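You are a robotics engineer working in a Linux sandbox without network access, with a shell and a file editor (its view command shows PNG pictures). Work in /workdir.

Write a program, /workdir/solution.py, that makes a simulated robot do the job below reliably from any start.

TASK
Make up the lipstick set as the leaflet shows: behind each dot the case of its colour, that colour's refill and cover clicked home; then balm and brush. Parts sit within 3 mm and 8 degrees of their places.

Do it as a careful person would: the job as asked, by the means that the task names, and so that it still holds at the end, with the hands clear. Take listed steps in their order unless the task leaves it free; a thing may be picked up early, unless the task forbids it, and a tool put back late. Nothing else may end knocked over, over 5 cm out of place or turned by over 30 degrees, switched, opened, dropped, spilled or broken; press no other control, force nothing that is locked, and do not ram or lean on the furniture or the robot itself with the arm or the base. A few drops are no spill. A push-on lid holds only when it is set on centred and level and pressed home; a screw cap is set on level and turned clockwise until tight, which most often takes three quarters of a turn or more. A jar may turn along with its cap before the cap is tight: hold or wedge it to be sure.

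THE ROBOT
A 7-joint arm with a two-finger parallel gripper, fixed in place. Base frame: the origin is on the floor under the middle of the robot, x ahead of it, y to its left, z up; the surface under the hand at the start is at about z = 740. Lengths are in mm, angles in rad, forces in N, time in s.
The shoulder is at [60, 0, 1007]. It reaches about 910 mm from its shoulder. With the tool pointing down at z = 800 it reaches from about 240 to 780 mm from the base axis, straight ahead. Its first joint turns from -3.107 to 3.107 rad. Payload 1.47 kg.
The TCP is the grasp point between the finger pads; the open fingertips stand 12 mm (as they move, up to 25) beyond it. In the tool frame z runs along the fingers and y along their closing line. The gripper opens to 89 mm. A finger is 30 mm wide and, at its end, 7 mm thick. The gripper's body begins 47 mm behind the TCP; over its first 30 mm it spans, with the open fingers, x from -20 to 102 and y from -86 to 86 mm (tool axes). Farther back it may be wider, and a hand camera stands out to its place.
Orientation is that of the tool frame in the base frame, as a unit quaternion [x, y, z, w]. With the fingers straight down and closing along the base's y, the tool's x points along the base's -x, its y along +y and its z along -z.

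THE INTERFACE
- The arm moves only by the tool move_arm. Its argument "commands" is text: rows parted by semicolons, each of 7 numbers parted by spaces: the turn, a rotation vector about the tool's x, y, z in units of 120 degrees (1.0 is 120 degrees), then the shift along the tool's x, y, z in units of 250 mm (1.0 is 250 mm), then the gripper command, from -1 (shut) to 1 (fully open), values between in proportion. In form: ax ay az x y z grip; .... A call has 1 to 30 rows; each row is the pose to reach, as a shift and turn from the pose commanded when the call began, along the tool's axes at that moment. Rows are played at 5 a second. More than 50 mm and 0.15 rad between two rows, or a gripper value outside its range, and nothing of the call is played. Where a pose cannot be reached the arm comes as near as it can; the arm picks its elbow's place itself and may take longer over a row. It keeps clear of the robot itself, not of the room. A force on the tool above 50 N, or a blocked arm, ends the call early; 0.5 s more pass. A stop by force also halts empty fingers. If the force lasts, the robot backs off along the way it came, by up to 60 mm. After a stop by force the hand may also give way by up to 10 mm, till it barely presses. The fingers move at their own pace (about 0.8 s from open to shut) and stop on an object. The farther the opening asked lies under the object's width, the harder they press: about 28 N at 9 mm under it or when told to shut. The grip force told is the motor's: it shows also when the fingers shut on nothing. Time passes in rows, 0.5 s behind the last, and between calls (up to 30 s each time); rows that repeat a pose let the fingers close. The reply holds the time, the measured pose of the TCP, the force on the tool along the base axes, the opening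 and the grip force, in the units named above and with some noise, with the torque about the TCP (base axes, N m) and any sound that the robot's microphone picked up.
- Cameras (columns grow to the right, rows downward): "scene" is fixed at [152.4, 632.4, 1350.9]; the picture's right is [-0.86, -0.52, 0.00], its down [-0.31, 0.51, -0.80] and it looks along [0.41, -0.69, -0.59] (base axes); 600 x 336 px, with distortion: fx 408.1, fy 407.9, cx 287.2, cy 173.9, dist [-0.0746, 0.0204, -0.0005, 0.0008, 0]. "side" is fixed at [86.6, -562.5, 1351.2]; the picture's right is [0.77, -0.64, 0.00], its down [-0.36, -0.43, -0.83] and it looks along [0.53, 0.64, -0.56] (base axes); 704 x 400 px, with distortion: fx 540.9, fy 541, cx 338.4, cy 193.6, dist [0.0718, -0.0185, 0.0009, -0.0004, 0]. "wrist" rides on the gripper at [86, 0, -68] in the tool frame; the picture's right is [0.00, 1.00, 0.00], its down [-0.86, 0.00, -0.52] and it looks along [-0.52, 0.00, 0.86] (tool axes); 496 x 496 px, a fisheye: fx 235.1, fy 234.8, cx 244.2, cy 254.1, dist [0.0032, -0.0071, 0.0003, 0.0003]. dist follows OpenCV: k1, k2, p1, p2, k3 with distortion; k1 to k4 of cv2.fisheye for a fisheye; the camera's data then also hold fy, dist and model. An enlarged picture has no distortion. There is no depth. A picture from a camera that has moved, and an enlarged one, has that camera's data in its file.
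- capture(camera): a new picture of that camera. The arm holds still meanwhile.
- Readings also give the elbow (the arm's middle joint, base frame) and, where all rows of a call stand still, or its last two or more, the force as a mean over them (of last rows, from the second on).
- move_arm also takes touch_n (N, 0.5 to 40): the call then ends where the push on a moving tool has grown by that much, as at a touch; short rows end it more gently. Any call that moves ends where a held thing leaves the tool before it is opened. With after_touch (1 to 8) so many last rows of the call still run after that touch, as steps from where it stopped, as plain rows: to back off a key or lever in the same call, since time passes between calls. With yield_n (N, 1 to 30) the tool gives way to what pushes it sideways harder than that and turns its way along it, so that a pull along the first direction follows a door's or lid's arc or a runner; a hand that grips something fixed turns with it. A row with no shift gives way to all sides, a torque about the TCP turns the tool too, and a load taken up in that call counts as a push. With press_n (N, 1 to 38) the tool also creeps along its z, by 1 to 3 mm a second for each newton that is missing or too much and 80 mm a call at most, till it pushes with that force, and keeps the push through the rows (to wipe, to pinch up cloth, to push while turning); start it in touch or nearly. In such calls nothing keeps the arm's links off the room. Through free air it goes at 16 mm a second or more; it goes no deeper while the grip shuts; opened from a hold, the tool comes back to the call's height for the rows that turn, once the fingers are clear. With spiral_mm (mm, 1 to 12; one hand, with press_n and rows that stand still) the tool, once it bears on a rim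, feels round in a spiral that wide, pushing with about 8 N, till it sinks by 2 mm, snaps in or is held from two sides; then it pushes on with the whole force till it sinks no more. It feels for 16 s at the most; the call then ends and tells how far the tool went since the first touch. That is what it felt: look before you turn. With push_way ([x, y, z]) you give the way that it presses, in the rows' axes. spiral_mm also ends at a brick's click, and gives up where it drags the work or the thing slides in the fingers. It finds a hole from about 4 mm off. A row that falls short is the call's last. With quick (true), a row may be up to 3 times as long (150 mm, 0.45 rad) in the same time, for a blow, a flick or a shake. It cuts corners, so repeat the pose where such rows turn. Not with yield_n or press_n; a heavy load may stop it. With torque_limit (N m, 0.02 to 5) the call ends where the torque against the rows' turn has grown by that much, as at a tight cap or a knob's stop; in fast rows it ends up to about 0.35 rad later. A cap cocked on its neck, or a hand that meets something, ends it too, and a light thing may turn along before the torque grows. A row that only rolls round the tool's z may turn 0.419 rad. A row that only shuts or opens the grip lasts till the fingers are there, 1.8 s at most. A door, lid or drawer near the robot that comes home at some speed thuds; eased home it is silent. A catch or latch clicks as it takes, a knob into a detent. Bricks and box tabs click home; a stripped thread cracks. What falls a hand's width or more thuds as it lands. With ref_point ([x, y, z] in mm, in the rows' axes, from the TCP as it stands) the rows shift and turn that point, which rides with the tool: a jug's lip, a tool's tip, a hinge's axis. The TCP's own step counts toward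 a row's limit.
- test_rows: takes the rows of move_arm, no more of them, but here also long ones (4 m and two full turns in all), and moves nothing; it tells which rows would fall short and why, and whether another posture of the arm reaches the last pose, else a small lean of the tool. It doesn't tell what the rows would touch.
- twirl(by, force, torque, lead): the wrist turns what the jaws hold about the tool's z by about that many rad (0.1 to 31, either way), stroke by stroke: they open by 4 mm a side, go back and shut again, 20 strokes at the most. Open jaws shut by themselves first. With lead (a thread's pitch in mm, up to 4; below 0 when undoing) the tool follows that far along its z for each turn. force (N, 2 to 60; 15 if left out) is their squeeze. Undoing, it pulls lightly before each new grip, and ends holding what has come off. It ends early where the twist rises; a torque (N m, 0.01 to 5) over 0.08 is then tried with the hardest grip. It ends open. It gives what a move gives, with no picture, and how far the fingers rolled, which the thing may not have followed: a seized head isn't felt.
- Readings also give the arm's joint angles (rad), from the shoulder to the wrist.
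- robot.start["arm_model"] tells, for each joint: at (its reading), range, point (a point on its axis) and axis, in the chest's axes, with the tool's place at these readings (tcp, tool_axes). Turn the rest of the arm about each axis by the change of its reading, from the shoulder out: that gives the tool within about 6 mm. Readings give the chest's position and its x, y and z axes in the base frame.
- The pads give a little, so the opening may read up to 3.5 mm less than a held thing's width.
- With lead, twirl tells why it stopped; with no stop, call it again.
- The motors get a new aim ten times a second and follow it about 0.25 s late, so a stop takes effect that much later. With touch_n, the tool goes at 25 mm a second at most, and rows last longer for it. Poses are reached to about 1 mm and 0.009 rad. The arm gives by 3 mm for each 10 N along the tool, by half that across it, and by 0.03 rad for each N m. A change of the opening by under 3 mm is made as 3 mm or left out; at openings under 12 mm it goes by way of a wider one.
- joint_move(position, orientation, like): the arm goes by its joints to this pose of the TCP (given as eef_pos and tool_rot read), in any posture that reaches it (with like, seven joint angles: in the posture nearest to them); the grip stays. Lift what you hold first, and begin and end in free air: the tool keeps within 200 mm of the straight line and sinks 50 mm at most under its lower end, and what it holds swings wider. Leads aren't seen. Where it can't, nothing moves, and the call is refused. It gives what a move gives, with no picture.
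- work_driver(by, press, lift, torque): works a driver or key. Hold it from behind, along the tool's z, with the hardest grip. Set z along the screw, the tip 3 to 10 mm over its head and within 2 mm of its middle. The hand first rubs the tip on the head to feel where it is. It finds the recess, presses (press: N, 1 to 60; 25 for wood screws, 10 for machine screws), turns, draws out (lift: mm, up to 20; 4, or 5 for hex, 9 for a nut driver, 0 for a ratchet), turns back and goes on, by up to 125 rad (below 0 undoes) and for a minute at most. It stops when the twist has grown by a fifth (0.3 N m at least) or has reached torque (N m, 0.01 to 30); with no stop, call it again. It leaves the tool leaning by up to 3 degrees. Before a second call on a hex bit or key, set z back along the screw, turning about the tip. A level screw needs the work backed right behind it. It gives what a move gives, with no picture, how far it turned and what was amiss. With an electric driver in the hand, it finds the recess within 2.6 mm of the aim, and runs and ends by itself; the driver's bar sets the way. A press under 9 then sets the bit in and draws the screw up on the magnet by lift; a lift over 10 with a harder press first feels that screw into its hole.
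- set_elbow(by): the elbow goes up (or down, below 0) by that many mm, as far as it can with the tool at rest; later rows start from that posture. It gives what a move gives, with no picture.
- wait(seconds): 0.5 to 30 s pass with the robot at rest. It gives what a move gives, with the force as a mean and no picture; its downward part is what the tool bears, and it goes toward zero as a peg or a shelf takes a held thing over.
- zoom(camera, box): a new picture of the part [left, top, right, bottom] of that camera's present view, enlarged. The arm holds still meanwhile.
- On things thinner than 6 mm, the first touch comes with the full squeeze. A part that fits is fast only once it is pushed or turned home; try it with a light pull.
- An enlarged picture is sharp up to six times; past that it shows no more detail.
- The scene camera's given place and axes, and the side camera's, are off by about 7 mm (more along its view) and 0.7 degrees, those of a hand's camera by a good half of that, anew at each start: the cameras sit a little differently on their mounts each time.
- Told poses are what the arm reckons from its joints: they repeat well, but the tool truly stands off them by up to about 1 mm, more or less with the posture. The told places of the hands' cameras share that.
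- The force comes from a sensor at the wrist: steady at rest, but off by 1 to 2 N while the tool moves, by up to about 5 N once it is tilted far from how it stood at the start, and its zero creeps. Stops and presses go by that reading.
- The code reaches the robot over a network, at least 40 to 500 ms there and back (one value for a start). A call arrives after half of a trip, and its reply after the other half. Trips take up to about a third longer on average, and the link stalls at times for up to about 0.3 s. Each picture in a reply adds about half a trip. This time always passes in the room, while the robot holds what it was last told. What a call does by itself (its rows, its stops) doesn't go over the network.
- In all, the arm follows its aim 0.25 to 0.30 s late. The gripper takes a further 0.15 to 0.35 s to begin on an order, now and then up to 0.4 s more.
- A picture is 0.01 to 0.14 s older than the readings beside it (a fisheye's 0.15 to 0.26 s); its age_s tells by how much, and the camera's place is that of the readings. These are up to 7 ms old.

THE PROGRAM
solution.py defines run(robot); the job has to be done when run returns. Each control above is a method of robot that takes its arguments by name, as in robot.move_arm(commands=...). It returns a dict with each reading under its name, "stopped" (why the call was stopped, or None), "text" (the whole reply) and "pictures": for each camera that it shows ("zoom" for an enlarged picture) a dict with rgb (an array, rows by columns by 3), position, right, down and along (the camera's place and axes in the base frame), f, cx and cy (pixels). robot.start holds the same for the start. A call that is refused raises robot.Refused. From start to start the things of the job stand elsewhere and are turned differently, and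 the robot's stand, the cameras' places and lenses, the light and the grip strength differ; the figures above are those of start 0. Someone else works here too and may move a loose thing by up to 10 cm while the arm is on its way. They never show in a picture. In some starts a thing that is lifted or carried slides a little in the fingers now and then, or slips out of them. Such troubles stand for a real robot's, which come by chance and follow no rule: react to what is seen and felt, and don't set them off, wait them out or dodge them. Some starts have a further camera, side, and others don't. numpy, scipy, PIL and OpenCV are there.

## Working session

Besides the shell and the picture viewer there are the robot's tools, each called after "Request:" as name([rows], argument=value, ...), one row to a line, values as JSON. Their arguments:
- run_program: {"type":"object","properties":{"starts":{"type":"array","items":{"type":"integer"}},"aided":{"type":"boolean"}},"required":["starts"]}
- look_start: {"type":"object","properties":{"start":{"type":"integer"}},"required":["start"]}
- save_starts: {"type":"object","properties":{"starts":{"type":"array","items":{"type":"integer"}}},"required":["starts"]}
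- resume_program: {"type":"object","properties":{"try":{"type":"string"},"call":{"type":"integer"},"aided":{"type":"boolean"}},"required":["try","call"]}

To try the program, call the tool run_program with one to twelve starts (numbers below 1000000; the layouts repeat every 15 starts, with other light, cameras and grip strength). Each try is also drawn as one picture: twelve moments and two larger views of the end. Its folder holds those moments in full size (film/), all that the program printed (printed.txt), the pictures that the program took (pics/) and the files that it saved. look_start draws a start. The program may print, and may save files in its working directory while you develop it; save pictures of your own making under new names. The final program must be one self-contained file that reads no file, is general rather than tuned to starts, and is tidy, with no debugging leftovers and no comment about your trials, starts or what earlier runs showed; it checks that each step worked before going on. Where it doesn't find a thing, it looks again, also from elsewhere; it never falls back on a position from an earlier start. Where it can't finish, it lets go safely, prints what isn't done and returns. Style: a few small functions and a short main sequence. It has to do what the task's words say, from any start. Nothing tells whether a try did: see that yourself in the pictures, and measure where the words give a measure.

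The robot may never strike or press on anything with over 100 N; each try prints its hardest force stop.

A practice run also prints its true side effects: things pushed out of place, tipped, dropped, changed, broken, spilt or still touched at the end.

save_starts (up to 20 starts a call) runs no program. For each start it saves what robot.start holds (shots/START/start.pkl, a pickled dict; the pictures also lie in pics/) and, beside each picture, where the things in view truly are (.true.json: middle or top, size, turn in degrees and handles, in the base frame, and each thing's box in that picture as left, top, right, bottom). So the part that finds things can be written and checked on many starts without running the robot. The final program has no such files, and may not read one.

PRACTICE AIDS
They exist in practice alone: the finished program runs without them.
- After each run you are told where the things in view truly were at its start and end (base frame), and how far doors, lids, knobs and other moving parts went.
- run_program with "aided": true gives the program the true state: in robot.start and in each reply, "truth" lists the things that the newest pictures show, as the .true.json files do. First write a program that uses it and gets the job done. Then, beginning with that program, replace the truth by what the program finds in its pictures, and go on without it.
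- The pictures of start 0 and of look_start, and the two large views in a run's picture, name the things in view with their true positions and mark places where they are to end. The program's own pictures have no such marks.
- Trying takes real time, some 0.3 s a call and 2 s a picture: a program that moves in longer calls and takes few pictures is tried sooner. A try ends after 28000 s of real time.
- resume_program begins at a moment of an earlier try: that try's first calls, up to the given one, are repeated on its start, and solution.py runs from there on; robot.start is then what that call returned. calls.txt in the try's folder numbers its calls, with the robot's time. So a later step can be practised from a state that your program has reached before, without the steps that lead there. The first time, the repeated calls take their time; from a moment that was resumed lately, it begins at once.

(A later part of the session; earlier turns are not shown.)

```bash
cd /workdir && cat src/a_shapes.py src/c_arm.py
```

```text
"""Makes up the lipstick set: cases, refills, covers, then the balm and the brush.

Every thing is a small solid model that is fitted to pictures of the wrist camera. The same
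models give the hand its clearance. Lengths are in mm, poses are 4 x 4 matrices in the base frame.
"""
from contextlib import suppress
from dataclasses import dataclass, replace
from functools import cached_property, lru_cache
from itertools import product

import cv2
import numpy as np
from scipy.ndimage import gaussian_filter1d
from scipy.optimize import linear_sum_assignment
from scipy.spatial.transform import Rotation

# ---------------------------------------------------------------- shapes

TABLE = 740.0
AREA = (220.0, 960.0, -660.0, 620.0)  # the part of the table that is searched: x from, to, y from, to
UP = np.array([0.0, 0.0, 1.0])
COLOURS = ("purple", "orange", "pink", "red")
NONE, BODY, GOLD, BORE, BLACK, MINT, HAIR, TOP, SIDE, HOLE, DOT = range(11)

# Turned parts, from foot to top: (height, radius, material up to the next point).
PROFILES = {
    "case": [(.02, 0, BODY), (0, 10, BODY), (.5, 10.5, BODY), (34.5, 10.5, GOLD), (38, 10.5, BODY),
             (39, 10.5, BODY), (39.98, 9.5, BODY), (40, 7.9, BODY), (38.5, 6.4, BORE), (38.48, 0, NONE)],
    "refill": [(.02, 0, GOLD), (0, 5, GOLD), (1, 6, GOLD), (17, 6, BODY), (17.02, 8, BODY), (37, 8, BODY),
               (37.02, 5.8, BODY), (47.5, 5.8, BODY), (53.8, 3.2, BODY), (55, 1.5, BODY), (55.02, 0, NONE)],
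    "cover": [(.04, 0, BORE), (.02, 8.6, BODY), (0, 10.5, BODY), (1, 10.5, GOLD), (4.2, 10.5, BODY),
              (43.5, 10.5, BODY), (45, 9.3, BODY), (45.02, 0, NONE)],
    "balm": [(.02, 0, MINT), (0, 15.2, MINT), (.8, 16, MINT), (24, 16, GOLD), (34.8, 16, GOLD),
             (36, 14.8, GOLD), (36.02, 0, NONE)],
    "brush": [(.02, 0, BLACK), (0, 5, BLACK), (1, 6, BLACK), (62, 6, BLACK), (70, 4.5, GOLD),
              (88, 3.4, HAIR), (94, 3.6, HAIR), (101, .6, HAIR), (101.02, 0, NONE)],
}
PROFILES = {kind: np.array(points, float) for kind, points in PROFILES.items()}
BOXES = {"stand": (210, 110, 30), "holder": (250, 60, 24), "leaflet": (420, 297, 1)}
LEAFLET_SLOPE = np.radians(63)
HOLDER_FLOOR = {"refill": 7.0, "brush": 5.0}
HOLDER_SLOTS = (-100, -50, 0, 50, 100)
STAND_FLOOR = 12.0
SLEEVE_TOP = 37.0
ON_CASE = {"refill": 23.0, "cover": 40.0}  # the height of their feet in a case
ROW = (75, 25, -25, -75)
HOLES = [(x, -14, 11) for x in ROW] + [(50, 28, 16.5), (-50, 30, 6.5)]  # x, y, radius
DOTS = [(x, -41, 7.5) for x in ROW]
MARKS = {"stand": [(*hole, HOLE) for hole in HOLES] + [(*dot, DOT) for dot in DOTS],
         "holder": [(x, 0, 6.5, HOLE) for x in HOLDER_SLOTS]}
PARTS = [*product(("case", "refill", "cover"), COLOURS), ("balm", ""), ("brush", "")]  # in the leaflet's order


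def unit(v):
    return v / np.maximum(np.linalg.norm(v, axis=-1, keepdims=True), 1e-12)


def pose(p=(0, 0, 0), turn=(0, 0, 0)):
    """The pose at p, turned by a rotation vector or matrix."""
    T = np.eye(4)
    T[:3, :3] = turn if np.ndim(turn) == 2 else Rotation.from_rotvec(turn).as_matrix()
    T[:3, 3] = p
    return T


def inverse(T):
    return pose(-T[:3, :3].T @ T[:3, 3], T[:3, :3].T)


def apply(T, points):
    return np.asarray(points, float) @ T[:3, :3].T + T[:3, 3]


def raised(T, height):
    return pose(UP * height) @ T


def turned_about(point, turn):
    return pose(point, turn) @ pose(-np.asarray(point, float))


def rotvec(R):
    return Rotation.from_matrix(R[:3, :3]).as_rotvec()


def heading(yaw):
    return np.array([np.cos(yaw), np.sin(yaw), 0.0])


def bearing(v):
    return np.arctan2(v[1], v[0])


def wrapped(angle):
    return (angle + np.pi) % (2 * np.pi) - np.pi


@dataclass(eq=False)
class Thing:
    """A turned part or a box; its origin is the middle of its foot and z runs to its top."""
    kind: str
    T: np.ndarray
    colour: str = ""
    size: tuple = None

    @property
    def key(self):
        return self.kind, self.colour

    @property
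    def name(self):
        return f"{self.colour} {self.kind}".strip()

    @property
    def box(self):
        return np.array(self.size or BOXES[self.kind], float)

    @property
    def turned(self):
        return self.kind in PROFILES

    @property
    def length(self):
        return PROFILES[self.kind][:, 0].max() if self.turned else self.box[2]

    @property
    def radius(self):
        return PROFILES[self.kind][:, 1].max() if self.turned else np.hypot(*self.box[:2]) / 2

    @property
    def foot(self):
        return self.T[:3, 3]

    @property
    def axis(self):
        return self.T[:3, 2]

    @property
    def middle(self):
        return self.at(self.length / 2)

    @property
    def top(self):
        """The height of its highest point."""
        return max(self.foot[2], self.at(self.length)[2]) + self.radius * self.turned * np.hypot(*self.axis[:2])

    @property
    def lying(self):
        return abs(self.axis[2]) < .7

    @property
    def leaning(self):
        return .03 < abs(self.axis[2]) < .998

    def at(self, height):
        return self.foot + self.axis * height

    def moved(self, motion):
        return replace(self, T=motion @ self.T)


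def part_at(kind, colour, middle, axis):
    across = unit(np.cross(axis, (0, 1, 0) if abs(axis[2]) > .7 else UP))
    T = pose(middle, np.column_stack([across, np.cross(axis, across), axis]))
    return Thing(kind, T @ pose((0, 0, -PROFILES[kind][:, 0].max() / 2)), colour)


def reversed_part(part):
    return part_at(*part.key, part.middle, -part.axis)


def tip_reach(gap):
    """How far the fingertips stand beyond the TCP at this opening."""
    return np.interp(gap, (0, 15, 25, 40, 60, 89), (24.5, 25.2, 25.1, 24.2, 21.1, 12.3))


def hand_boxes(gap):
    """The hand in the tool frame, as rows of x from, to, y from, to, z from, to."""
    half, tip = gap / 2, tip_reach(gap)
    finger = [(-16, 16, half, half + 7, tip - 42, tip),
              (-8, 8, half + 7, half + 14, tip - 42, tip - 7),
              (-14, 14, half + 3, half + 20, -50, tip - 38),
              (-7, 7, half + 20, half + 36, -52, tip - 47),
              (-7, 7, half + 36, min(half + 53, 87), -75, tip - 56 - gap / 8)]
    mirrored = [(a, b, -d, -c, e, f) for a, b, c, d, e, f in finger]
    body = [(-25, 31, -52, 52, -85, -46), (-38, 38, -52, 52, -190, -85), (-57, -30, -18, 18, -123, -81)]
    camera = [(87, 104, -14, 14, -80, -65), (74, 111, -14, 14, -102, -72), (30, 85, -7, 7, -128, -86)]
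    return np.array(finger + mirrored + body + camera, float)


def hand_things(tool, gap):
    """What the wrist camera can see of the hand."""
    return [Thing("hand", tool @ pose(((a + b) / 2, (c + d) / 2, e)), size=(b - a, d - c, f - e))
            for a, b, c, d, e, f in hand_boxes(gap)[:12]]


def hit_turned(profile, eye, rays):
    z0, r0, material = profile[:-1].T
    z1, r1, _ = profile[1:].T
    slope = (r1 - r0) / (z1 - z0)
    r_eye = r0 + slope * (eye[2] - z0)
    x, y, z = rays.T[:, :, None]
    a = x * x + y * y - (slope * z) ** 2
    b = x * eye[0] + y * eye[1] - slope * z * r_eye
    square = b * b - a * (eye[0] ** 2 + eye[1] ** 2 - r_eye ** 2)
    root = np.sqrt(np.maximum(square, 0))
    t = np.stack([-b - root, -b + root]) / np.where(a == 0, 1e-12, a)
    height = eye[2] + t * z
    t = np.where((square >= 0) & (t > 0) & ((height - z0) * (height - z1) <= 0), t, np.inf).min(0)
    return t.min(1), material.astype(int)[t.argmin(1)]


def hit_box(thing, eye, rays):
    size = thing.box
    corners = np.array([[-.5, -.5, 0], [.5, .5, 1]]) * size
    t = (corners[:, None] - eye) / np.where(rays == 0, 1e-12, rays)
    enter, leave = t.min(0).max(1), t.max(0).min(1)
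    point = eye + rays * enter[:, None]
    material = np.where(point[:, 2] > size[2] - 1e-6, TOP, SIDE)
    for x, y, r, mark in MARKS.get(thing.kind, ()):
        material[(material == TOP) & (np.hypot(point[:, 0] - x, point[:, 1] - y) < r)] = mark
    return np.where((enter < leave) & (enter > 0), enter, np.inf), material


def cast(things, eye, rays):
    """For each ray: the distance to the first thing that it meets, that thing's index, the material."""
    depth = np.full(len(rays), np.inf)
    index, material = np.full(len(rays), -1), np.zeros(len(rays), int)
    for i, thing in enumerate(things):
        to = thing.middle - eye
        near = np.flatnonzero(to @ to - (rays @ to) ** 2 < thing.radius ** 2 + thing.length ** 2 / 4)
        if not len(near):
            continue
        local = apply(inverse(thing.T), eye), rays[near] @ thing.T[:3, :3]
        t, m = hit_turned(PROFILES[thing.kind], *local) if thing.turned else hit_box(thing, *local)
        first = t < depth[near]
        depth[near[first]], index[near[first]], material[near[first]] = t[first], i, m[first]
    return depth, index, material


def distance_to(thing, points):
    """Distance of points from a thing, negative inside. The room under the leaflet counts as taken."""
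    local = apply(inverse(thing.T), points)
    if thing.turned:
        reach = np.column_stack([np.hypot(local[:, 0], local[:, 1]) - thing.radius,
                                 abs(local[:, 2] - thing.length / 2) - thing.length / 2])
    else:
        reach = abs(local - (0, 0, thing.length / 2)) - thing.box / 2
        if thing.kind == "leaflet":
            reach[:, 2] = local[:, 2]
    return np.linalg.norm(np.maximum(reach, 0), axis=1) + np.minimum(reach.max(1), 0)




# ---------------------------------------------------------------- the arm

class Setback(Exception):
    """A step did not go as planned."""


class Blocked(Setback):
    """No grip reaches a part."""


class Lost(Setback):
    """The stand or the holder has to be searched for."""


OPEN, SHUT = 89.0, 0.0
SHOULDER = np.array([60.0, 0.0, 1007.0])
UPPER_ARM, FOREARM, FOREARM_KINK, WRIST_BACK, WRIST_OFFSET = 297.7, 351.2, .2225, 247.0, 76.0
ELBOW_UP = [0, 0, 0, 1.8, 0, 1.3, 0]
OUTWARD_GIVE = .4  # how far the arm gives outward for each mm that it gives upward


def tool_pose(p, yaw=0.0, pitch=0.0, roll=0.0):
    """The tool pointing down with its camera toward yaw, leaned sideways by roll and camera up by pitch."""
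    return pose(p, Rotation.from_euler("ZXY", (yaw, roll, -pitch)).as_matrix() * (1, -1, -1))


def tool_angles(tool):
    yaw, roll, dip = Rotation.from_matrix(tool[:3, :3] * (1, -1, -1)).as_euler("ZXY")
    return np.array([yaw, -dip, roll])


def wrist(tool):
    """With the elbow up: the wrist's centre, its distance from the shoulder, its bend and its roll."""
    x, y, z, tcp = tool[:3].T
    centre = tcp - WRIST_BACK * z
    for _ in range(5):
        to, reach = unit(centre - SHOULDER), np.linalg.norm(centre - SHOULDER)
        cosine = (FOREARM ** 2 + reach ** 2 - UPPER_ARM ** 2) / (2 * FOREARM * reach)
        dip = np.arccos(np.clip(cosine, -1, 1)) + FOREARM_KINK
        forearm = np.cos(dip) * to + np.sin(dip) * unit(to * to[2] - UP)
        out = unit(forearm - z * (forearm @ z))
        centre = tcp - WRIST_BACK * z - WRIST_OFFSET * out
    outward = unit((centre - SHOULDER) * (1, 1, 0))
    flipped = out @ outward < 0 and abs(out @ np.cross(UP, outward)) < .5 and forearm @ z > .7
    return centre, reach, np.arccos(forearm @ z) * (-1 if flipped else 1), np.arctan2(out @ y, out @ x)


def between(start, end, share):
    turn = Rotation.from_rotvec(share * rotvec(inverse(start) @ end)).as_matrix()
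    return pose(start[:3, 3] + share * (end[:3, 3] - start[:3, 3]), start[:3, :3] @ turn)


def apart(a, b):
    """The distance and the angle between two poses."""
    return np.linalg.norm(a[:3, 3] - b[:3, 3]), np.linalg.norm(rotvec(inverse(a) @ b))


def in_steps(start, poses, step):
    steps = []
    for a, b in zip([start, *poses], poses):
        distance, angle = apart(a, b)
        count = int(np.ceil(max(distance / step, angle / .14, 1e-6)))
        steps += [between(a, b, (i + 1) / count) for i in range(count)]
    return steps


class Arm:
    """Moves the robot by poses, and keeps track of the pose that it was last told."""

    def __init__(self, robot):
        self.robot, self.opening, self.heard = robot, OPEN, ""
        self.note(robot.start)
        self.aim = self.tool

    def note(self, reply):
        self.tool = pose(reply["eef_pos"], Rotation.from_quat(reply["tool_rot"]).as_matrix())
        self.gap, self.force = reply["finger_gap"], np.array(reply["force"])
        self.twisted = max(abs(reply["joint angles"][joint]) for joint in (0, 2)) > 1.9
        self.heard += str(reply.get("heard") or "")

    def call(self, control, **arguments):
        try:
            return getattr(self.robot, control)(**arguments)
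        except self.robot.Refused as refusal:
            raise Setback(f"{control} was refused: {refusal}") from refusal

    def send(self, poses, **options):
        """One call with a row for each pose. Gives the reason why it was stopped, if it was."""
        steps = [inverse(self.aim) @ T for T in poses]
        rows = [[*rotvec(T) / np.radians(120), *T[:3, 3] / 250, 2 * self.opening / OPEN - 1] for T in steps]
        text = ";".join(" ".join(f"{value:.5f}" for value in row) for row in rows)
        reply = self.call("move_arm", commands=text, **options)
        self.note(reply)
        self.aim = self.tool if "measured" in (reply["stopped"] or "") else poses[-1]
        return reply["stopped"]

    def play(self, poses, **options):
        """One call in free air or up to a touch. Tells whether it ran to its end."""
        way = unit(poses[-1][:3, 3] - self.aim[:3, 3])
        stopped = self.send(poses, **options)
        if stopped:
            self.aim = pose(way * (way @ (self.tool[:3, 3] - self.aim[:3, 3]))) @ self.aim
        distance, angle = apart(self.aim, self.tool)
        astray = distance > 3.5 or angle > .035
        self.aim = between(self.aim, self.tool, 1 if astray else .2)
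        return not (stopped or astray)

    def move(self, *poses, step=45.0, **options):
        """Goes through poses and comes to rest. Tells whether it got there."""
        steps = in_steps(self.aim, list(poses), step) + [poses[-1]]
        size = 30 if step < 10 else 20
        return all(self.play(steps[i:i + size], **options) for i in range(0, len(steps), size))

    def go(self, *poses, **options):
        if not self.move(*poses, **options):
            raise Setback("the arm was stopped on its way")

    def feel_down(self, depth):
        """Goes down gently. Tells whether it touched something."""
        return not self.move(raised(self.aim, -depth), step=2.0, touch_n=3.5)

    def feel_round(self, width):
        """Searches for an opening under the held part; if there is none, backs off."""
        if not self.send([self.aim] * 5, press_n=7.0, spiral_mm=width, push_way=list(-self.aim[2, :3])):
            self.send([raised(self.aim, 7)] * 3)
            self.aim = self.tool

    def press(self, limit):
        """Pushes down till something snaps, keeping in line as the arm gives. Tells the last force."""
        start, zero, self.heard = self.tool[:3, 3], self.force, ""
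        ahead = -2.5 * (UP + OUTWARD_GIVE * heading(bearing(start - SHOULDER)))
        for _ in range(10):
            moved, force = self.tool[:3, 3] - start, self.force - zero
            if "snap" in self.heard or force[2] > limit or moved[2] < -6:
                break
            if self.send([pose(ahead + (.15 * force - .7 * moved) * (1, 1, 0)) @ self.aim] * 2):
                break
        self.send([self.tool] * 2)
        return force[2]

    def set_opening(self, opening):
        self.opening = opening
        self.play([self.aim] * 3)

    def wait(self, seconds):
        self.note(self.call("wait", seconds=seconds))

    def rest_at(self, tool):
        """Goes by its joints to a pose, with the elbow up."""
        turn = Rotation.from_matrix(tool[:3, :3]).as_quat()
        self.note(self.call("joint_move", position=list(tool[:3, 3]), orientation=list(turn), like=ELBOW_UP))
        self.aim = self.tool


# ---------------------------------------------------------------- grips and ways

WALL = 1000.0
PAD = 15.5  # half a finger's width
END_GRIP = {"case": 24, "refill": 20.5, "cover": 18, "balm": 23, "brush": 45}  # fingertips over the foot
SIDE_GRIP = {"case": 30, "refill": 29, "cover": 30, "balm": 28, "brush": 45}  # a finger's corner over the foot
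GRIP_MIDDLE = {"case": 20, "refill": 27, "cover": 22, "balm": 18, "brush": 40}  # where a part is widest
SPINS = [pose(turn=UP * angle) for angle in np.radians(np.arange(0, 360, 15))]
BALL = 55 * unit(np.array([p for p in product((-1, 0, 1), repeat=3) if any(p)], float))


def wide(part):
    """The opening with which a part is met and left."""
    return 2 * part.radius + 11


def box_points(box, spacing):
    axes = [np.linspace(a, b, 2 + int((b - a) / spacing)) for a, b in np.reshape(box, (3, 2))]
    points = np.stack(np.meshgrid(*axes), -1).reshape(-1, 3)
    return points[(points[:, :, None] == np.reshape(box, (3, 2))).any((1, 2))]


@lru_cache
def hand_points(gap):
    """Points on the pads, and on the rest of the hand, in the tool frame."""
    boxes = [box_points(box, 6 if box[5] > -45 else 10) for box in hand_boxes(gap)]
    points = np.concatenate(boxes + [box_points((-42, 42, -42, 42, -290, -190), 20)])
    pads = points[:, 2] > tip_reach(gap) - 30
    return points[pads], points[~pads]


def clearance(points, things):
    near = [t for t in things if not t.turned or
            (np.abs(points - t.middle).max(1) < t.length / 2 + 30).any()]
    return min([WALL - points[:, 0].max()] + [distance_to(t, points).min() for t in near])


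def strain(tool):
    """How awkward a pose is for the arm; infinite where the arm can't take it."""
    _, reach, bend, roll = wrist(tool)
    if not 170 < reach < 638 or not .15 < bend < 2.8 or abs(roll) > 2.7:
        return np.inf
    return max(0, reach - 610) / 10 + 5 * max(0, .45 - bend) + roll ** 2 / 8 + 3 * abs(tool[2, 1])


def cost(tool, part, things):
    """How poor a pose of the tool is for taking or leaving a part; infinite where it won't do."""
    awkward = max(strain(tool), strain(raised(tool, 100)))
    if awkward == np.inf:
        return awkward
    pads, rest = (apply(tool, points) for points in hand_points(wide(part)))
    rest = np.concatenate([rest, wrist(tool)[0] + BALL])
    base = [t for t in things if t.kind in MARKS and t.top < part.middle[2] + 5 and under(part.middle, [t])]
    obstacles = [t for t in things if t not in base and np.linalg.norm((t.middle - part.middle)[:2]) > 5]
    if min(clearance(pads, base), pads[:, 2].min() - TABLE) < .5:
        return np.inf
    room = min(clearance(pads, obstacles), clearance(rest, obstacles + base), rest[:, 2].min() - TABLE)
    eye = apply(tool, NOMINAL_MOUNT[:3, 3])
    sight = part.at(0 if part.lying else 20) - eye
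    hidden = cast(obstacles, eye, unit(sight)[None])[0][0] < np.linalg.norm(sight)
    return awkward + max(0, 14 - room) ** 2 / 20 + 3 * hidden if room > 2.5 else np.inf


def best_pose(part, grip, things, held=False):
    """The cost and the best pose of the tool for a grip, which may go round a part that stands or is held."""
    tools = [part.T @ spin @ grip for spin in SPINS[:1 if part.lying and not held else None]]
    return min(((cost(tool, part, things), tool) for tool in tools), key=lambda option: option[0])


def end_grip(part, lean, higher=0):
    """The tool in the frame of a part that it holds from the top."""
    height = END_GRIP[part.kind] + higher + PAD * abs(np.sin(lean))
    return tool_pose(UP * height, 0, lean) @ pose((0, 0, -tip_reach(2 * part.radius)))


def side_grip(part, side, lean, roll=0.0):
    """The tool in the frame of a lying part, leaning from its top's end, the pads just off the table."""
    T = pose(turn=UP * roll) @ tool_pose((0, 0, 0), side * np.pi / 2, side * (np.pi / 2 - lean))
    tip, share = tip_reach(2 * part.radius), np.clip(lean / .45, -1, 1)
    corners = apply(T, list(product((PAD, -PAD), np.array([1, -1]) * (wide(part) / 2 + 7), [tip])))
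    inward = pose(turn=UP * roll)[:3, 1]
    anchor = apply(T, (PAD * np.sign(T[:3, 0] @ inward) * abs(share), 0, tip))
    along = part.length / 2 + share * (SIDE_GRIP[part.kind] - part.length / 2)
    return pose(inward * (part.radius - 1.2 - corners[:, 1].max()) / inward[1] + UP * (along - anchor[2])) @ T


def righting_grips(part):
    """Grips, with their costs, in which a lying part can be stood on its foot."""
    return [(abs(lean - 45) / 10, side_grip(part, side, np.radians(lean)))
            for side in (1, -1) for lean in range(30, 66, 5)]


def end_grips(part):
    """Grips, with their costs, in which a part that stands can be put into its seat."""
    return [(abs(lean) / 5 + higher, end_grip(part, np.radians(lean), higher))
            for higher in (0, 5) for lean in (0, 8, -8, 15, -15, 22, -22, 30, -30)]


def relay_grips(part):
    """Grips, with their costs, in which a part that lies or stands on its head can be laid elsewhere."""
    leans = [(lean, 0) for lean in range(-55, 41, 5) if part.lying or lean <= -30]
    leans += list(product((-20, 0, 20), (7, -7, 11, -11, 14, -14, 17, -17))) * bool(part.lying)
    grips = [(abs(lean) / 10 + abs(roll) / 2, side_grip(part, side, *np.radians((lean, roll))))
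             for side in (1, -1) for lean, roll in leans]
    offsets = [way * (part.length / 2 + PAD - held) for way in (1, -1) for held in (27, 19, 14, 11, 8.5)]
    shifted = [(abs(along) / 3, raised(side_grip(part, side, 0, np.radians(roll)), along))
               for side in (1, -1) for along in offsets for roll in (0, 12, -12)]
    shallow = [(extra + 6, pose((0, -3, 0)) @ grip) for extra, grip in grips + shifted]
    return grips + (shifted + shallow * bool(part.leaning)) * bool(part.lying)


def best_transfer(part, goals, grips, things):
    """The best way to bring a part to one of some goals: its cost, the tool's pose at the part, the goal."""
    best = (np.inf, None, None)
    for extra, grip in sorted(grips, key=lambda option: option[0]):
        first, tool = best_pose(part, grip, things) if extra < best[0] - 1 else (np.inf, None)
        for rank, goal in enumerate(goals):
            if extra + first + rank / 2 < best[0] - 1:
                total = extra + first + rank / 2 + best_pose(goal, grip, things)[0]
                best = min(best, (total, tool, goal), key=lambda option: option[0])
    return best


def free_spots(near, things, count=8):
    """Places on the table with room around them and in easy reach, the nearest first."""
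    x, y = np.mgrid[400:661:20, -460:461:20]
    spots = np.column_stack([x.ravel(), y.ravel(), 0 * x.ravel() + TABLE])
    room = np.min([distance_to(t, spots + UP * 15) for t in things], axis=0)
    order = np.linalg.norm(spots - near, axis=1) + 6 * np.maximum(0, 90 - room)
    chosen = []
    for i in np.argsort(order):
        if room[i] > 40 and np.linalg.norm((spots[i] - SHOULDER)[:2]) < 620 and len(chosen) < count:
            chosen += [spots[i]] * all(np.linalg.norm(spots[i] - other) > 55 for other in chosen)
    return chosen


def standing_places(part, things):
    return [part_at(*part.key, spot + UP * part.length / 2, UP) for spot in free_spots(part.middle, things)]


def lying_places(part, things):
    """Poses on the table from which a part is easily stood up."""
    places = [part_at(*part.key, spot + UP * part.radius, heading(bearing(spot - SHOULDER) + turn))
              for spot in free_spots(part.middle, things) for turn in np.radians((90, -90, 60, -60, 120, -120))]
    grips = [side_grip(part, side, np.radians(40)) for side in (1, -1)]
    return [place for place in places if min(cost(place.T @ grip, place, things) for grip in grips) < 2]


def plan(part, seat, things):
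    """The tool's pose at a part, and the goal of its next move: its seat, or else a better posture."""
    options = [(np.inf, None, None)]
    if part.axis[2] > .7:
        goals = standing_places(part, things) if part.leaning else [seat]
        options.append(best_transfer(part, goals, end_grips(part), things))
    else:
        if part.lying:
            options.append(best_transfer(part, standing_places(part, things), righting_grips(part), things))
        if options[-1][0] > 9:
            total, tool, goal = best_transfer(part, lying_places(part, things), relay_grips(part), things)
            options.append((total + 9, tool, goal))
        if options[-1][0] == np.inf and not part.lying:
            upended = reversed_part(part)
            _, tool, goal = best_transfer(upended, standing_places(part, things), end_grips(part), things)
            options.append((20, tool, reversed_part(goal)) if goal else options[0])
    total, tool, goal = min(options, key=lambda option: option[0])
    if total == np.inf:
        raise Blocked(f"no grip reaches the {part.name}")
    return tool, goal


def rolling_stroke(part, things):
    """A pose of the shut fingers on a lying part, and their shift, that roll it away from what is near."""
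    points, strokes = np.concatenate(hand_points(SHUT)), []
    for way in np.array([[1], [-1]]) * unit(np.cross(part.axis, UP)):
        rooms = [clearance(part_points(part) + way * step + UP * 3, things) for step in (4, 12, 24, 36)]
        for ahead, turn, lean in product((-8, -4, 0, 4, 7, 10), (0, np.pi), (0, .25, -.25, .5, -.5)):
            top = part.at(GRIP_MIDDLE[part.kind]) + UP * (part.radius + 7 * abs(np.sin(lean))) + way * ahead
            tool = tool_pose(top, bearing(way) + turn, 0, lean) @ pose((0, 0, -tip_reach(SHUT)))
            shift = way * 2 * (PAD - ahead)
            room = min(clearance(apply(tool, points) + shift * share, things) for share in (0, .5, 1))
            if room > 1.5 and min(rooms[:2]) > 1:
                strokes.append((strain(tool) + ahead / 2 + 6 * abs(lean) - min(rooms[-1], 40) / 3, tool, shift))
    total, tool, shift = min(strokes, key=lambda stroke: stroke[0], default=(np.inf, None, None))
    if total == np.inf:
        raise Setback(f"the {part.name} is wedged in")
    return tool, shift


def overhead(tool, things, held=None):
    """A pose of the tool raised till the fingers, and what they hold, are over all that stands near."""
    points = hand_points(OPEN / 2)[0]
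    lowest = apply(tool, np.concatenate([points, part_points(held)]) if held else points)[:, 2].min()
    tops = [t.top for t in things if t.turned and np.linalg.norm((t.middle - tool[:3, 3])[:2]) < 75]
    return raised(tool, max(0, max(tops + [TABLE + 45]) + 18 - lowest))


def route(start, end, lift, pull, laps):
    """Poses from start to end: up by lift, across while drawn in and straightened by pull, and down."""
    angles, turn = tool_angles(start), wrapped(tool_angles(end) - tool_angles(start)) + (2 * np.pi * laps, 0, 0)
    count = 1 + int(max((apart(start, end)[0] + pull) / 40, np.linalg.norm(turn) / .13))
    poses = []
    for share in np.linspace(0, 1, count + 1):
        bulge, p = np.sin(np.pi * share), start[:3, 3] + share * (end[:3, 3] - start[:3, 3])
        x, y, _ = p - pull * bulge * heading(bearing(p - SHOULDER))
        yaw, *leans = angles + share * turn
        leans = np.array(leans) * (1 - bulge * (pull > 0))
        poses.append(tool_pose((x, y, max(start[2, 3], end[2, 3]) + lift), yaw, *leans))
    return poses + [end]


def within_reach(tool):
    _, reach, bend, roll = wrist(tool)
    return 150 < reach < 644 and bend > .08 and abs(roll) < 2.85


def clear_route(start, end, things, gap, held=None):
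    """The lowest and straightest route that the arm can take and that keeps clear of things."""
    points = np.concatenate([*hand_points(gap), *([part_points(held)] if held else [])])

    def room(tool):
        return clearance(np.concatenate([apply(tool, points), wrist(tool)[0] + BALL]), things)
    enough, best = min(15, room(start) - 1, room(end) - 1), (min(4, room(start) - 1), None)
    for lift, pull in sorted(product((0, 20, 45, 75, 110), (0, 50, 120, 200)), key=sum):
        for laps in (0, 1, -1):
            poses = route(start, end, lift, pull, laps)
            if all(within_reach(tool) for tool in poses[1:-1]):
                least = min(room(tool) for tool in in_steps(poses[0], poses[1:], 20))
                if least >= enough:
                    return poses
                best = max(best, (least, poses), key=lambda option: option[0])
    if best[1] is None:
        raise Setback("no clear way")
    return best[1]
```

```bash
cd /workdir && cat src/b_vision.py src/b_x_finding.py
```

```text
# ---------------------------------------------------------------- pictures

# For each paint: hue from, to (degrees), saturation from, to, after white balance.
PAINTS = {"purple": (255, 322, .2, 2), "pink": (328, 354, .18, .6), "red": (353, 372, .48, 2),
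          "orange": (13, 27.5, .52, 2), "gold": (31, 58, .5, 2), "wood": (23, 40, .24, .54),
          "mint": (85, 185, .09, .6)}
NOMINAL_MOUNT = pose((86, 0, -68), Rotation.from_euler("ZX", (90, -31.15), degrees=True).as_matrix())


def within(value, low, high, soft):
    return np.clip(np.minimum(value - low, high - value) / soft + .5, 0, 1)


def sample(image, pixels, fill=0.0):
    """The image's values at pixels of shape (rows, columns, 2)."""
    pixels = pixels.astype(np.float32)
    return cv2.remap(image, pixels[..., 0], pixels[..., 1], cv2.INTER_LINEAR, borderValue=(fill,) * 3)


@dataclass
class Camera:
    """What is known of the wrist camera: where it sits on the tool, and how the table looks to it."""
    mount: np.ndarray
    grey: np.ndarray = None


class View:
    """One picture, with the tool's pose and opening at that moment."""

    def __init__(self, picture, tool, gap, camera):
        self.picture, self.tool, self.gap, self.camera = picture, tool, gap, camera
        self.fisheye = picture.get("model") == "fisheye"
        self.focal = np.array([picture["f"], picture.get("fy", picture["f"])])
        self.centre = np.array([picture["cx"], picture["cy"]])
        self.shape = picture["rgb"].shape[:2]
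        self.hand = hand_things(tool, gap)
        self.paints = {}

    @property
    def T(self):
        return self.tool @ self.camera.mount

    @property
    def eye(self):
        return self.T[:3, 3]

    def bent(self, angle):
        return angle * np.polyval([*self.picture["dist"][::-1], 1], angle ** 2)

    def project(self, points):
        p = apply(inverse(self.T), points)
        if self.fisheye:
            off = np.maximum(np.hypot(p[..., 0], p[..., 1]), 1e-9)
            scale = self.bent(np.minimum(np.arctan2(off, p[..., 2]), 1.6)) / off
        else:
            scale = 1 / np.maximum(p[..., 2], 1e-3)
        return p[..., :2] * scale[..., None] * self.focal + self.centre

    def rays(self, pixels):
        p = (np.asarray(pixels, float) - self.centre) / self.focal
        off = np.linalg.norm(p, axis=-1, keepdims=True)
        angle = off + (off - self.bent(off)) if self.fisheye else np.arctan(off)
        return np.concatenate([unit(p) * np.sin(angle), np.cos(angle)], -1) @ self.T[:3, :3].T

    def shows(self, points, margin=4):
        pixels, (rows, columns) = self.project(points), self.shape
        inside = ((pixels >= margin) & (pixels < (columns - margin, rows - margin))).all(-1)
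        if self.fisheye:
            inside &= np.linalg.norm(pixels - self.centre, axis=-1) < .51 * rows - margin
        return inside

    def pixel_size(self, point):
        to = point - self.eye
        return (np.linalg.norm(to) if self.fisheye else to @ self.T[:3, 2]) / self.focal[0]

    @cached_property
    def open_mask(self):
        """Where the picture shows the room, neither the hand nor the lens's rim."""
        pixels = np.mgrid[:self.shape[1]:4, :self.shape[0]:4].T + 1.5
        rays = self.rays(pixels.reshape(-1, 2))
        free = (cast(self.hand, self.eye, rays)[1] < 0) & self.shows(self.eye + rays, 0)
        free = cv2.erode(free.reshape(pixels.shape[:2]).astype(np.uint8), np.ones((5, 5)))
        return cv2.resize(free, self.shape[::-1], interpolation=cv2.INTER_NEAREST).astype(np.float32)

    @cached_property
    def rgb(self):
        return cv2.GaussianBlur(self.picture["rgb"].astype(np.float32), (0, 0), .6) / self.camera.grey

    @cached_property
    def hsv(self):
        return cv2.cvtColor(self.rgb, cv2.COLOR_RGB2HSV)

    @cached_property
    def contrast(self):
        """Brightness and two colour differences; the latter weigh more, as shadows leave them alone."""
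        mix = np.array([[.2, .3, .1], [1.5, -1.5, 0], [.6, .6, -1.2]], np.float32)
        return self.rgb @ mix.T

    def paint(self, name):
        """How well each pixel fits a paint, from 0 to 1."""
        if name not in self.paints:
            hue, saturation, value = cv2.split(self.hsv)
            if name == "black":
                fit = within(value, -1, .45, .15) * within(saturation * value, -1, .16, .06)
            else:
                low, high, pale, deep = PAINTS[name]
                hue = (hue - (low + high) / 2 + 180) % 360 - 180
                fit = within(hue, (low - high) / 2, (high - low) / 2, 4) * within(saturation, pale, deep, .08)
                fit *= within(value * saturation, .04, 9, .03)
            self.paints[name] = fit.astype(np.float32)
        return self.paints[name]


def table_grey(views):
    pixels = [v.picture["rgb"][v.open_mask > 0] for v in views]
    return np.median(np.concatenate(pixels), axis=0).astype(np.float32)


# ---------------------------------------------------------------- fitting models to edges

def circle(x, y, z, radius, spacing):
    angle = np.linspace(0, 2 * np.pi, max(8, int(2 * np.pi * radius / spacing)), endpoint=False)
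    out = np.column_stack([np.cos(angle), np.sin(angle), 0 * angle])
    return (x, y, z) + radius * out, np.cross(UP, out)


def line(start, end, spacing):
    count = int(np.linalg.norm(end - start) / spacing + .5)
    steps = (np.arange(count)[:, None] + .5) / max(count, 1)
    return start + steps * (end - start), np.tile(unit(end - start), (count, 1))


def curves(thing, eye):
    """Points and tangents, in the thing's own frame, of all that could show as an edge from the eye."""
    if not thing.turned:
        corners = np.array([[1, 1, 2], [-1, 1, 2], [-1, -1, 2], [1, -1, 2]]) * thing.box / 2
        found = [line(corners[i - 1], corners[i], 6) for i in range(4)]
        return found + [circle(x, y, thing.length, r, 2) for x, y, r, _ in MARKS.get(thing.kind, ())]
    profile, eye = PROFILES[thing.kind], apply(inverse(thing.T), eye)
    found = [circle(0, 0, z, r, 1.2) for z, r, _ in profile if r > 1]
    for (z0, r0, _), (z1, r1, _) in zip(profile, profile[1:]):
        cosine = (r0 + (r1 - r0) / (z1 - z0) * (eye[2] - z0)) / max(np.hypot(*eye[:2]), 1e-6)
        if abs(cosine) < 1 and z1 - z0 > 1:
            for side in (1, -1):
                out = heading(bearing(eye) + side * np.arccos(cosine))
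                found.append(line(r0 * out + z0 * UP, r1 * out + z1 * UP, 1.2))
    return found


def outline(view, thing, others):
    """The thing's visible edges: points, and for each the way across the edge."""
    points, tangents = (np.concatenate(c) for c in zip(*curves(thing, view.eye)))
    points = apply(thing.T, points)
    across = unit(np.cross(tangents @ thing.T[:3, :3].T, points - view.eye))
    sides = np.concatenate([points + .06 * across, points - .06 * across])
    depth, index, material = (a.reshape(2, -1) for a in cast([thing], view.eye, unit(sides - view.eye)))
    keep = (material[0] != material[1]) & view.shows(points)
    if not thing.turned:
        keep &= (material == TOP).any(0)
    points, across = points[keep], across[keep]
    for shift in (-1, 1):
        beside = points + shift * across - view.eye
        hidden = cast(others, view.eye, unit(beside))[0] < np.linalg.norm(beside, axis=1) - 2.5
        points, across = points[~hidden], across[~hidden]
    return points, across


def edges(view, thing, others, reach):
    """For the model's edge points: how far across the picture's edge lies, and how clear it is."""
    points, across = outline(view, thing, [*others, *view.hand])
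    if not len(points):
        return points, across, np.zeros(0), np.zeros(0)
    pixel = view.pixel_size(thing.middle)
    reach, step = max(reach, 1.5 * pixel), pixel / 2
    offsets = np.arange(-reach - 3 * pixel, reach + 3 * pixel, step)
    probes = points[:, None] + offsets[:, None] * across[:, None]
    along = unit(np.cross(across, points - view.eye))[:, None] * min(.4, 1.5 * pixel)
    profile = sum(sample(view.contrast, view.project(probes + k * along)) for k in (-1, 0, 1)) / 3
    slope = np.linalg.norm(gaussian_filter1d(profile, 1.6, axis=1, order=1, mode="nearest"), axis=2) * 2
    before, here, after = slope[:, :-2], slope[:, 1:-1], slope[:, 2:]
    offsets = offsets[1:-1]
    merit = (here >= before) * (here > after) * here * np.exp(-(offsets / reach) ** 2) * (abs(offsets) <= reach)
    best = np.arange(len(points)), merit.argmax(1)
    bend = np.minimum(before[best] - 2 * here[best] + after[best], -1e-6)
    offset = offsets[best[1]] + step * np.clip((before[best] - after[best]) / bend / 2, -.5, .5)
    return points, across, offset, np.clip((here[best] - .015) / .03, 0, 1) * (merit[best] > 0)


def leverage(points, across, frame):
    """How far edge points move across for a shift along, and a turn about, the frame's axes."""
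    R = frame[:3, :3]
    return np.hstack([across @ R, np.cross(points - frame[:3, 3], across) @ R])


def solve(rows, offsets, weights, spread, so_far, noise):
    """The step that best explains the offsets, heedless of outliers, within the given spread."""
    step, trust = np.zeros(len(spread)), weights
    for scale in (4, 2, 1, 1, 1):
        A = rows * spread
        normal = A.T @ (A * trust[:, None]) / (3 * noise) ** 2 + np.eye(len(spread))
        pull = A.T @ (trust * offsets) / (3 * noise) ** 2 - so_far / np.maximum(spread, 1e-9)
        step = spread * np.linalg.solve(normal, pull)
        trust = weights / (1 + ((offsets - rows @ step) / (scale * noise)) ** 2) ** 2
    return step


def fit(views, thing, others, spread, reaches=(2, 1, .6), axes=np.eye(3)):
    """Moves a thing onto its edges. spread: how far it may shift along and turn about the axes."""
    spread, so_far = np.array(spread, float), np.zeros(6)
    for reach in reaches:
        points, across, offsets, weights = (np.concatenate(a) for a in
                                            zip(*(edges(v, thing, others, reach) for v in views)))
        frame = pose(thing.middle, axes)
        noise = max(reach / 4, min(v.pixel_size(thing.middle) for v in views) / 2)
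        step = solve(leverage(points, across, frame), offsets, weights, spread, so_far, noise)
        thing, so_far = thing.moved(frame @ pose(step[:3], step[3:]) @ inverse(frame)), so_far + step
    return thing


def support(views, thing, others):
    """How many of the model's edge points the pictures bear out, and how many there are."""
    found = total = 0
    for view in views:
        _, _, offsets, weights = edges(view, thing, others, 1)
        found += weights @ (abs(offsets) < .3 + .6 * view.pixel_size(thing.middle))
        total += len(weights)
    return found, total


def confirmed(views, thing, others, share=.5, least=20):
    found, total = support(views, thing, others)
    return total >= least and found >= share * total


def calibrate(camera, views, stand):
    """Finds the camera's true mount, and the stand's place, from views of the stand."""
    spread, so_far = np.array([6, 6, 6, .02, .02, .02, 20, 20, 0, 0, 0, .2]), np.zeros(12)
    for reach in (7, 6, 4, 2, 1, 1):
        frame, data = pose(stand.middle), []
        for view in views:
            points, across, offsets, weights = edges(view, stand, [], reach)
            rows = np.hstack([-leverage(points, across, view.T), leverage(points, across, frame)])
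            data.append((rows, offsets, weights / max(1, view.pixel_size(stand.middle)) ** 2))
        step = solve(*(np.concatenate(a) for a in zip(*data)), spread, so_far, max(reach / 3, .5))
        camera.mount = camera.mount @ pose(step[:3], step[3:6])
        stand, so_far = stand.moved(frame @ pose(step[6:9], step[9:]) @ inverse(frame)), so_far + step
    return stand


# ---------------------------------------------------------------- finding the stand, holder and leaflet

CELL = 3.0
ON_TABLE = (20, 20, 0, 0, 0, .2)


def top_view(views, image_of, height):
    """The pictures laid on a level plane, as a map over x and y."""
    x, y = np.mgrid[AREA[0]:AREA[1]:CELL, AREA[2]:AREA[3]:CELL]
    points = np.stack([x, y, 0 * x + height], -1)
    total, weight = 0, 1e-9
    for view in views:
        pixels = view.project(points)
        w = sample(view.open_mask, pixels) * unit(view.eye - points)[..., 2] ** 12
        total, weight = total + w * sample(image_of(view), pixels), weight + w
    level = (total / weight).astype(np.float32)
    return points, np.where(weight > 1e-6, level, np.median(level[weight > 1e-6]))


def best_match(points, level, regions, span, yaws):
    """The place and yaw at which the map is highest inside a pattern against the regions around it."""
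    half = int(span / CELL)
    x, y = np.mgrid[-half:half + 1, -half:half + 1] * CELL
    best = (-np.inf, None)
    for yaw in np.radians(yaws):
        c, s = np.cos(yaw), np.sin(yaw)
        kernel = sum(w * mask / mask.sum() for w, mask in regions(c * x + s * y, c * y - s * x))
        score = cv2.filter2D(level, -1, kernel.astype(np.float32), borderType=cv2.BORDER_REPLICATE)
        cell = np.unravel_index(score.argmax(), score.shape)
        if score[cell] > best[0]:
            best = score[cell], pose((*points[cell][:2], TABLE), UP * yaw)
    return best


def brightness(view):
    return np.log(np.clip(view.rgb.min(2), .7, 1.7))


def find_stand(views):
    """A bright board with darker holes and dots."""
    def regions(x, y):
        out = np.maximum(abs(x) - 105, abs(y) - 55)
        marks = np.any([np.hypot(x - a, y - b) < r for a, b, r in HOLES + DOTS], axis=0)
        return (1, (out < 0) & ~marks), (-.5, marks), (-.5, (out > 0) & (out < 12))
    score, T = best_match(*top_view(views, brightness, TABLE + 30), regions, 135, np.arange(0, 360, 4))
    return Thing("stand", T) if score > .15 else None


def find_holder(views):
    """A bar of wood."""
    def regions(x, y):
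        out = np.maximum(abs(x) - 125, abs(y) - 30)
        return (1, out < 0), (-1, (out > 0) & (out < 20))
    wood = top_view(views, lambda view: view.paint("wood"), TABLE + 24)
    score, T = best_match(*wood, regions, 155, np.arange(0, 180, 3))
    return Thing("holder", T) if score > .3 else None


def find_leaflet(views, stand):
    """By its lower edge: paper behind it, table before it and beyond its ends."""
    def regions(x, y):
        return ((1, (abs(x) < 205) & (y > 0) & (y < 15)), (-.7, (abs(x) < 205) & (y < 0) & (y > -15)),
                (-.3, (abs(x) > 225) & (abs(x) < 250) & (abs(y - 8) < 8)))
    points, level = top_view(views, brightness, TABLE)
    level[(distance_to(stand, points.reshape(-1, 3)) < 25).reshape(level.shape) | (points[..., 0] < 560)] = 0
    score, T = best_match(points, level, regions, 255, np.arange(-125, -54, 1.5))
    sheet = T @ pose(turn=(LEAFLET_SLOPE, 0, 0)) @ pose((0, BOXES["leaflet"][1] / 2, -1))
    return fit(views, Thing("leaflet", sheet), [], ON_TABLE, (15, 8, 4, 2)) if score > .1 else None


def dot_colours(views, stand):
    """The colour of each dot on the stand, in the order of the holes."""
    points = apply(stand.T, [[(x + dx, y + dy, stand.length) for dx, dy in product((-3, 0, 3), repeat=2)]
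                             for x, y, _ in DOTS])
    score = sum(np.array([sample(v.paint(c) * v.open_mask, v.project(points)).mean(1) for c in COLOURS])
                for v in views)
    return [COLOURS[i] for i in linear_sum_assignment(-score.T)[1]]


# ---------------------------------------------------------------- finding the parts

def body_paint(kind, colour):
    return colour or {"balm": "mint", "brush": "black"}[kind]


def votes(view, thing):
    """For each material of a part, what each pixel says for it (1) or against it (-1)."""
    key = body_paint(*thing.key), "votes"
    if key not in view.paints:
        own, gold = view.paint(key[0]), view.paint("gold")
        maps = {NONE: -.5 * own, GOLD: np.maximum(2 * gold - 1, own - 1), HAIR: 0 * own,
                BORE: np.maximum(2 * own - 1, view.paint("black") - 1)}
        body = np.maximum(2 * own - 1, .7 * gold - 1)
        view.paints[key] = np.stack([maps.get(material, body) for material in range(HAIR + 1)])
    return view.paints[key]


def face(view, thing, others, grid):
    """Points over what shows of a part and just around it, their materials, and the share that shows."""
    sight = unit(thing.middle - view.eye)
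    side = np.cross(thing.axis + 1e-6, sight)
    wide, long = thing.radius + 4, thing.length / 2 * np.linalg.norm(side) + thing.radius + 6
    u, v = np.mgrid[-wide:wide:grid, -long:long:grid]
    plane = thing.middle + u[..., None] * unit(side) + v[..., None] * np.cross(sight, unit(side))
    rays = unit(plane.reshape(-1, 3) - view.eye)
    depth, index, material = cast([thing], view.eye, rays)
    inside = index == 0
    depth = np.where(inside, depth, np.linalg.norm(thing.middle - view.eye))
    points = view.eye + rays * depth[:, None]
    keep = cv2.dilate(inside.reshape(u.shape).astype(np.uint8), np.ones((3, 3))).ravel() > 0
    keep &= view.shows(points) & (cast([*others, *view.hand], view.eye, rays)[0] > depth - 1)
    return points[keep], material[keep], keep[inside].mean()


def best_shift(view, thing, others, motions, grid=1.6):
    """The part after that one of some motions which fits the picture's colours best.

    Gives also the area (mm2) that fits, less the area that doesn't, and the whole area that shows."""
    points, material, _ = face(view, thing, others, grid)
    moved = points @ motions[:, :3, :3].transpose(0, 2, 1) + motions[:, None, :3, 3]
    pixels = np.clip(view.project(moved).round().astype(int), 0, np.array(view.shape[::-1]) - 1)
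    area = votes(view, thing)[material, pixels[..., 1], pixels[..., 0]].sum(1) * grid ** 2
    return thing.moved(motions[area.argmax()]), area.max(), np.count_nonzero(material) * grid ** 2


def shifts(reach, step, first=(1, 0, 0), second=(0, 1, 0)):
    offsets = sorted(np.arange(-reach, reach + step / 2, step), key=abs)
    return np.array([pose(a * np.array(first) + b * np.array(second)) for a, b in product(offsets, offsets)])


def evidence(view, thing, others):
    """A part's rating, and the shares of its area and of its edges that the picture bears out."""
    _, area, shown = best_shift(view, thing, others, shifts(0, 1), 1)
    found, total = support([view], thing, others)
    return area + 2.5 * (2 * found - total), (1 + area / max(shown, 1)) / 2, found / max(total, 20)


def convincing(view, thing, others):
    _, colours, outlines = evidence(view, thing, others)
    return outlines > .55 and colours > (.1 if thing.kind == "brush" else .35)  # the brush mirrors what is near


def part_points(part):
    heights = np.linspace(0, part.length, 7)
    return apply(part.T, np.concatenate([circle(0, 0, z, part.radius, 8)[0] for z in heights]))


def possible(part, things, slack=4):
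    """Whether a part could rest so: not sunk into anything, and level on the table or else propped."""
    points = part_points(part)
    depths = [TABLE - points[:, 2]]
    for thing in (t for t in things if t.kind in MARKS):
        x, y, z = apply(inverse(thing.T), points).T
        floor = STAND_FLOOR if thing.kind == "stand" else HOLDER_FLOOR.get(part.kind, thing.length)
        beside_holes = [np.maximum(np.hypot(x - a, y - b) - r - 2.5, floor - z)
                        for a, b, r, mark in MARKS[thing.kind] if mark == HOLE]
        long, broad, high = thing.box
        depths.append(np.min([long / 2 - abs(x), broad / 2 - abs(y), high - z, *beside_holes], axis=0))
    on_table = not part.leaning and depths[0].max() > -2
    return np.max(depths) < slack and (on_table or any(distance_to(t, points).min() < slack for t in things))


def settle(view, part, others):
    """Fits a part that rests on something."""
    if not part.leaning:
        return fit([view], part, others, (5, 5, 0, 0, 0, .2 * part.lying), (2.5, 1.5, .8, .5))
    sight = part_at(*part.key, part.middle, unit(part.middle - view.eye)).T[:3, :3]
    part = fit([view], part, others, (6, 6, 25, .2, .2, .2), (4, 3, 2.5, 1.5, 1, .8, .5), sight)
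    return part_at(*part.key, part.middle, part.axis)


def best_fit(view, guesses, others):
    """The rating and the pose of the best of some guesses, each tried either way round."""
    guesses = guesses + [reversed_part(part) for part in guesses if part.lying or part.kind not in HOLDER_FLOOR]
    guesses += [best_shift(view, part, others, shifts(4.5, 1.5))[0] for part in guesses]
    parts = [settle(view, part, others) for part in guesses]
    rated = [(evidence(view, part, others)[0] - 60 * (part.axis[2] < -.7) - 60 * part.leaning, part)
             for part in parts if possible(part, others)]
    return max(rated, key=lambda option: option[0], default=(-np.inf, None))


def fit_held(view, part, others):
    """Fits a held part. Gives its pose, and whether it has slid down or turned between the pads."""
    def rating(option):
        found, total = support([view], option[1], others)
        return 2 * found - total - option[0]
    axes, pivot = view.tool[:3, :3], apply(view.tool, (0, 0, tip_reach(view.gap) - 10))
    firm = 0, fit([view], part, others, (.8, .3, .1, .002, .006, .002), (2, 1, .6), axes)
    if confirmed([view], firm[1], others, .85):
        return firm[1], False
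    slides = [(25 + 2 * abs(down) + abs(tilt), raised(turned_about(pivot, axes[:, 1] * np.radians(tilt)), -down))
              for down, tilt in product((-2, 0, 2, 4, 7, 10), (0, 5, -5, 10, -10, 16, -16, 23, -23))]
    slid = [(doubt, fit([view], part.moved(slide), others, (.8, .3, 1, .002, .04, .002), (2, 1, .6), axes))
            for doubt, slide in slides]
    best = max(firm, *slid, key=rating)[1]
    has_slid = np.linalg.norm(best.foot - firm[1].foot) > 2.2 or best.axis @ firm[1].axis < np.cos(.06)
    return best if has_slid else firm[1], has_slid


def vanished(view, part, others):
    """Whether the picture shows that a part is no longer where it was."""
    if np.linalg.norm(part.middle - view.eye) > 330 or face(view, part, others, 2)[2] < .35:
        return False
    _, area, shown = best_shift(view, part, others, shifts(3, 3), 2)
    return area < -.3 * shown and not confirmed([view], fit([view], part, others, (2, 2, 0, 0, 0, 0)), others, .6)


def under(point, things):
    """The stand or holder that is under a point, if any."""
    return next((t for t in things if t.kind in MARKS and distance_to(t, [(*point[:2], TABLE + 5)])[0] < 0), None)


def sockets(kind, thing):
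    """Where the foot of a part may stand in or on a thing."""
    if thing.kind == "holder" and kind in HOLDER_FLOOR:
        return [apply(thing.T, (x, 0, HOLDER_FLOOR[kind])) for x in HOLDER_SLOTS]
    if thing.kind == "stand":
        return [apply(thing.T, (x, y, STAND_FLOOR)) for x, y, r in HOLES if r > PROFILES[kind][:, 1].max()]
    if thing.kind == "case" and thing.axis[2] > .9 and kind in ON_CASE:
        return [thing.at(ON_CASE[kind])]
    return []


def postures(key, eye, point, things):
    """The ways in which a part that is seen in line with a point may rest."""
    probe, ray = part_at(*key, np.zeros(3), UP), unit(point - eye)
    rests = [(probe.length / 2, UP)] + [(probe.length / 2, -UP)] * (probe.kind not in HOLDER_FLOOR)
    rests += [(probe.radius, heading(yaw)) for yaw in np.radians(np.arange(0, 360, 20))]
    for level in {TABLE} | {t.top for t in things if t.kind in MARKS}:
        for height, axis in rests:
            yield part_at(*key, eye + ray * (level + height - eye[2]) / ray[2], axis)


def socketed(key, eye, point, things):
    """The ways in which a part that is seen in line with a point may stand in a hole or on a case."""
    parts = [Thing(key[0], pose(foot), key[1]) for thing in things for foot in sockets(key[0], thing)]
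    return [p for p in parts if np.linalg.norm(np.cross(p.middle - eye, unit(point - eye))) < 15 + p.length / 4]


def leanings(key, eye, point, things):
    """The ways in which a part that is seen in line with a point may lean, or be caught in a hole."""
    ray, rises = unit(point - eye), np.radians((-70, -45, -18, 18, 45, 70))
    for height, rise, yaw in product((20, 32, 44, 56, 68), rises, np.radians(np.arange(0, 360, 30))):
        middle = eye + ray * (TABLE + height - eye[2]) / ray[2]
        yield part_at(*key, middle, np.cos(rise) * heading(yaw) + np.sin(rise) * UP)


def explain(view, point, keys, things, ways):
    """The rating and the pose of the part that best explains what is seen in line with a point."""
    guesses = []
    for key in keys:
        trials = [best_shift(view, part, things, shifts(9, 3), 2.4)
                  for part in ways(key, view.eye, point, things) if possible(part, things, 10)]
        parts = [part for part, _, _ in sorted(trials, key=lambda trial: -trial[1])]
        guesses += [part for part in parts if part.lying][:4] + [part for part in parts if not part.lying][:3]
        guesses += socketed(key, view.eye, point, things)
    return best_fit(view, guesses, things)


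def sightings(view, paint, things):
    """Points in line with those patches of a paint that no known thing explains."""
    mask = np.maximum(view.paint(paint), view.paint("gold") * (paint == "mint")) * view.open_mask > .5
    _, index, material = cast(things, view.eye, view.rays(np.column_stack([columns, rows])))
    explains = np.array([t.turned or t.kind == "leaflet" or (t.kind, paint) == ("holder", "mint")
                         for t in things] + [False])
    taken = explains[index] | (material == DOT) | (material == HOLE) & (paint == "black")
    mask[rows[taken], columns[taken]] = False
    mask = cv2.morphologyEx(mask.astype(np.uint8), cv2.MORPH_OPEN, np.ones((3, 3)))
    _, _, stats, centres = cv2.connectedComponentsWithStats(mask)
    points = []
    for area, ray in sorted(zip(stats[1:, cv2.CC_STAT_AREA], view.rays(centres[1:])), key=lambda s: -s[0]):
        point = view.eye + ray * (TABLE + 25 - view.eye[2]) / min(ray[2], -1e-3)
        if ray[2] < -.6 and 50 < area * view.pixel_size(point) ** 2 < 4000:
            points.append(point)
    if paint == "black":
        slots = [apply(t.T, (x, y, 7)) for t in things for x, y, r, _ in MARKS.get(t.kind, ()) if r < 7]
        points += [foot + UP * 50 for foot in slots if all(np.linalg.norm(t.foot - foot) > 15 or not t.turned
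                                                           for t in things)]
    return [p for p in points if AREA[0] < p[0] < AREA[1] and AREA[2] < p[1] < AREA[3]
            and view.shows(p, 25) and np.linalg.norm(p - view.eye) < 400]


def recognise(view, point, keys, fallen, things):
    """The part that an enlarged picture shows near a point, if any. Those that have fallen may lean."""
    options = [explain(view, point, keys, things, postures)]
    if not (options[0][1] and confirmed([view], options[0][1], things, .8)):
        seen = sightings(view, body_paint(*keys[0]), things)
        nearest = min(seen, key=lambda other: np.linalg.norm(other - point), default=point)
        options += [explain(view, nearest, keys, things, postures), explain(view, nearest, fallen, things, leanings)]
    part = max(options, key=lambda option: option[0])[1]
    return part if part and face(view, part, [], 2)[2] > .75 and convincing(view, part, things) else None
```

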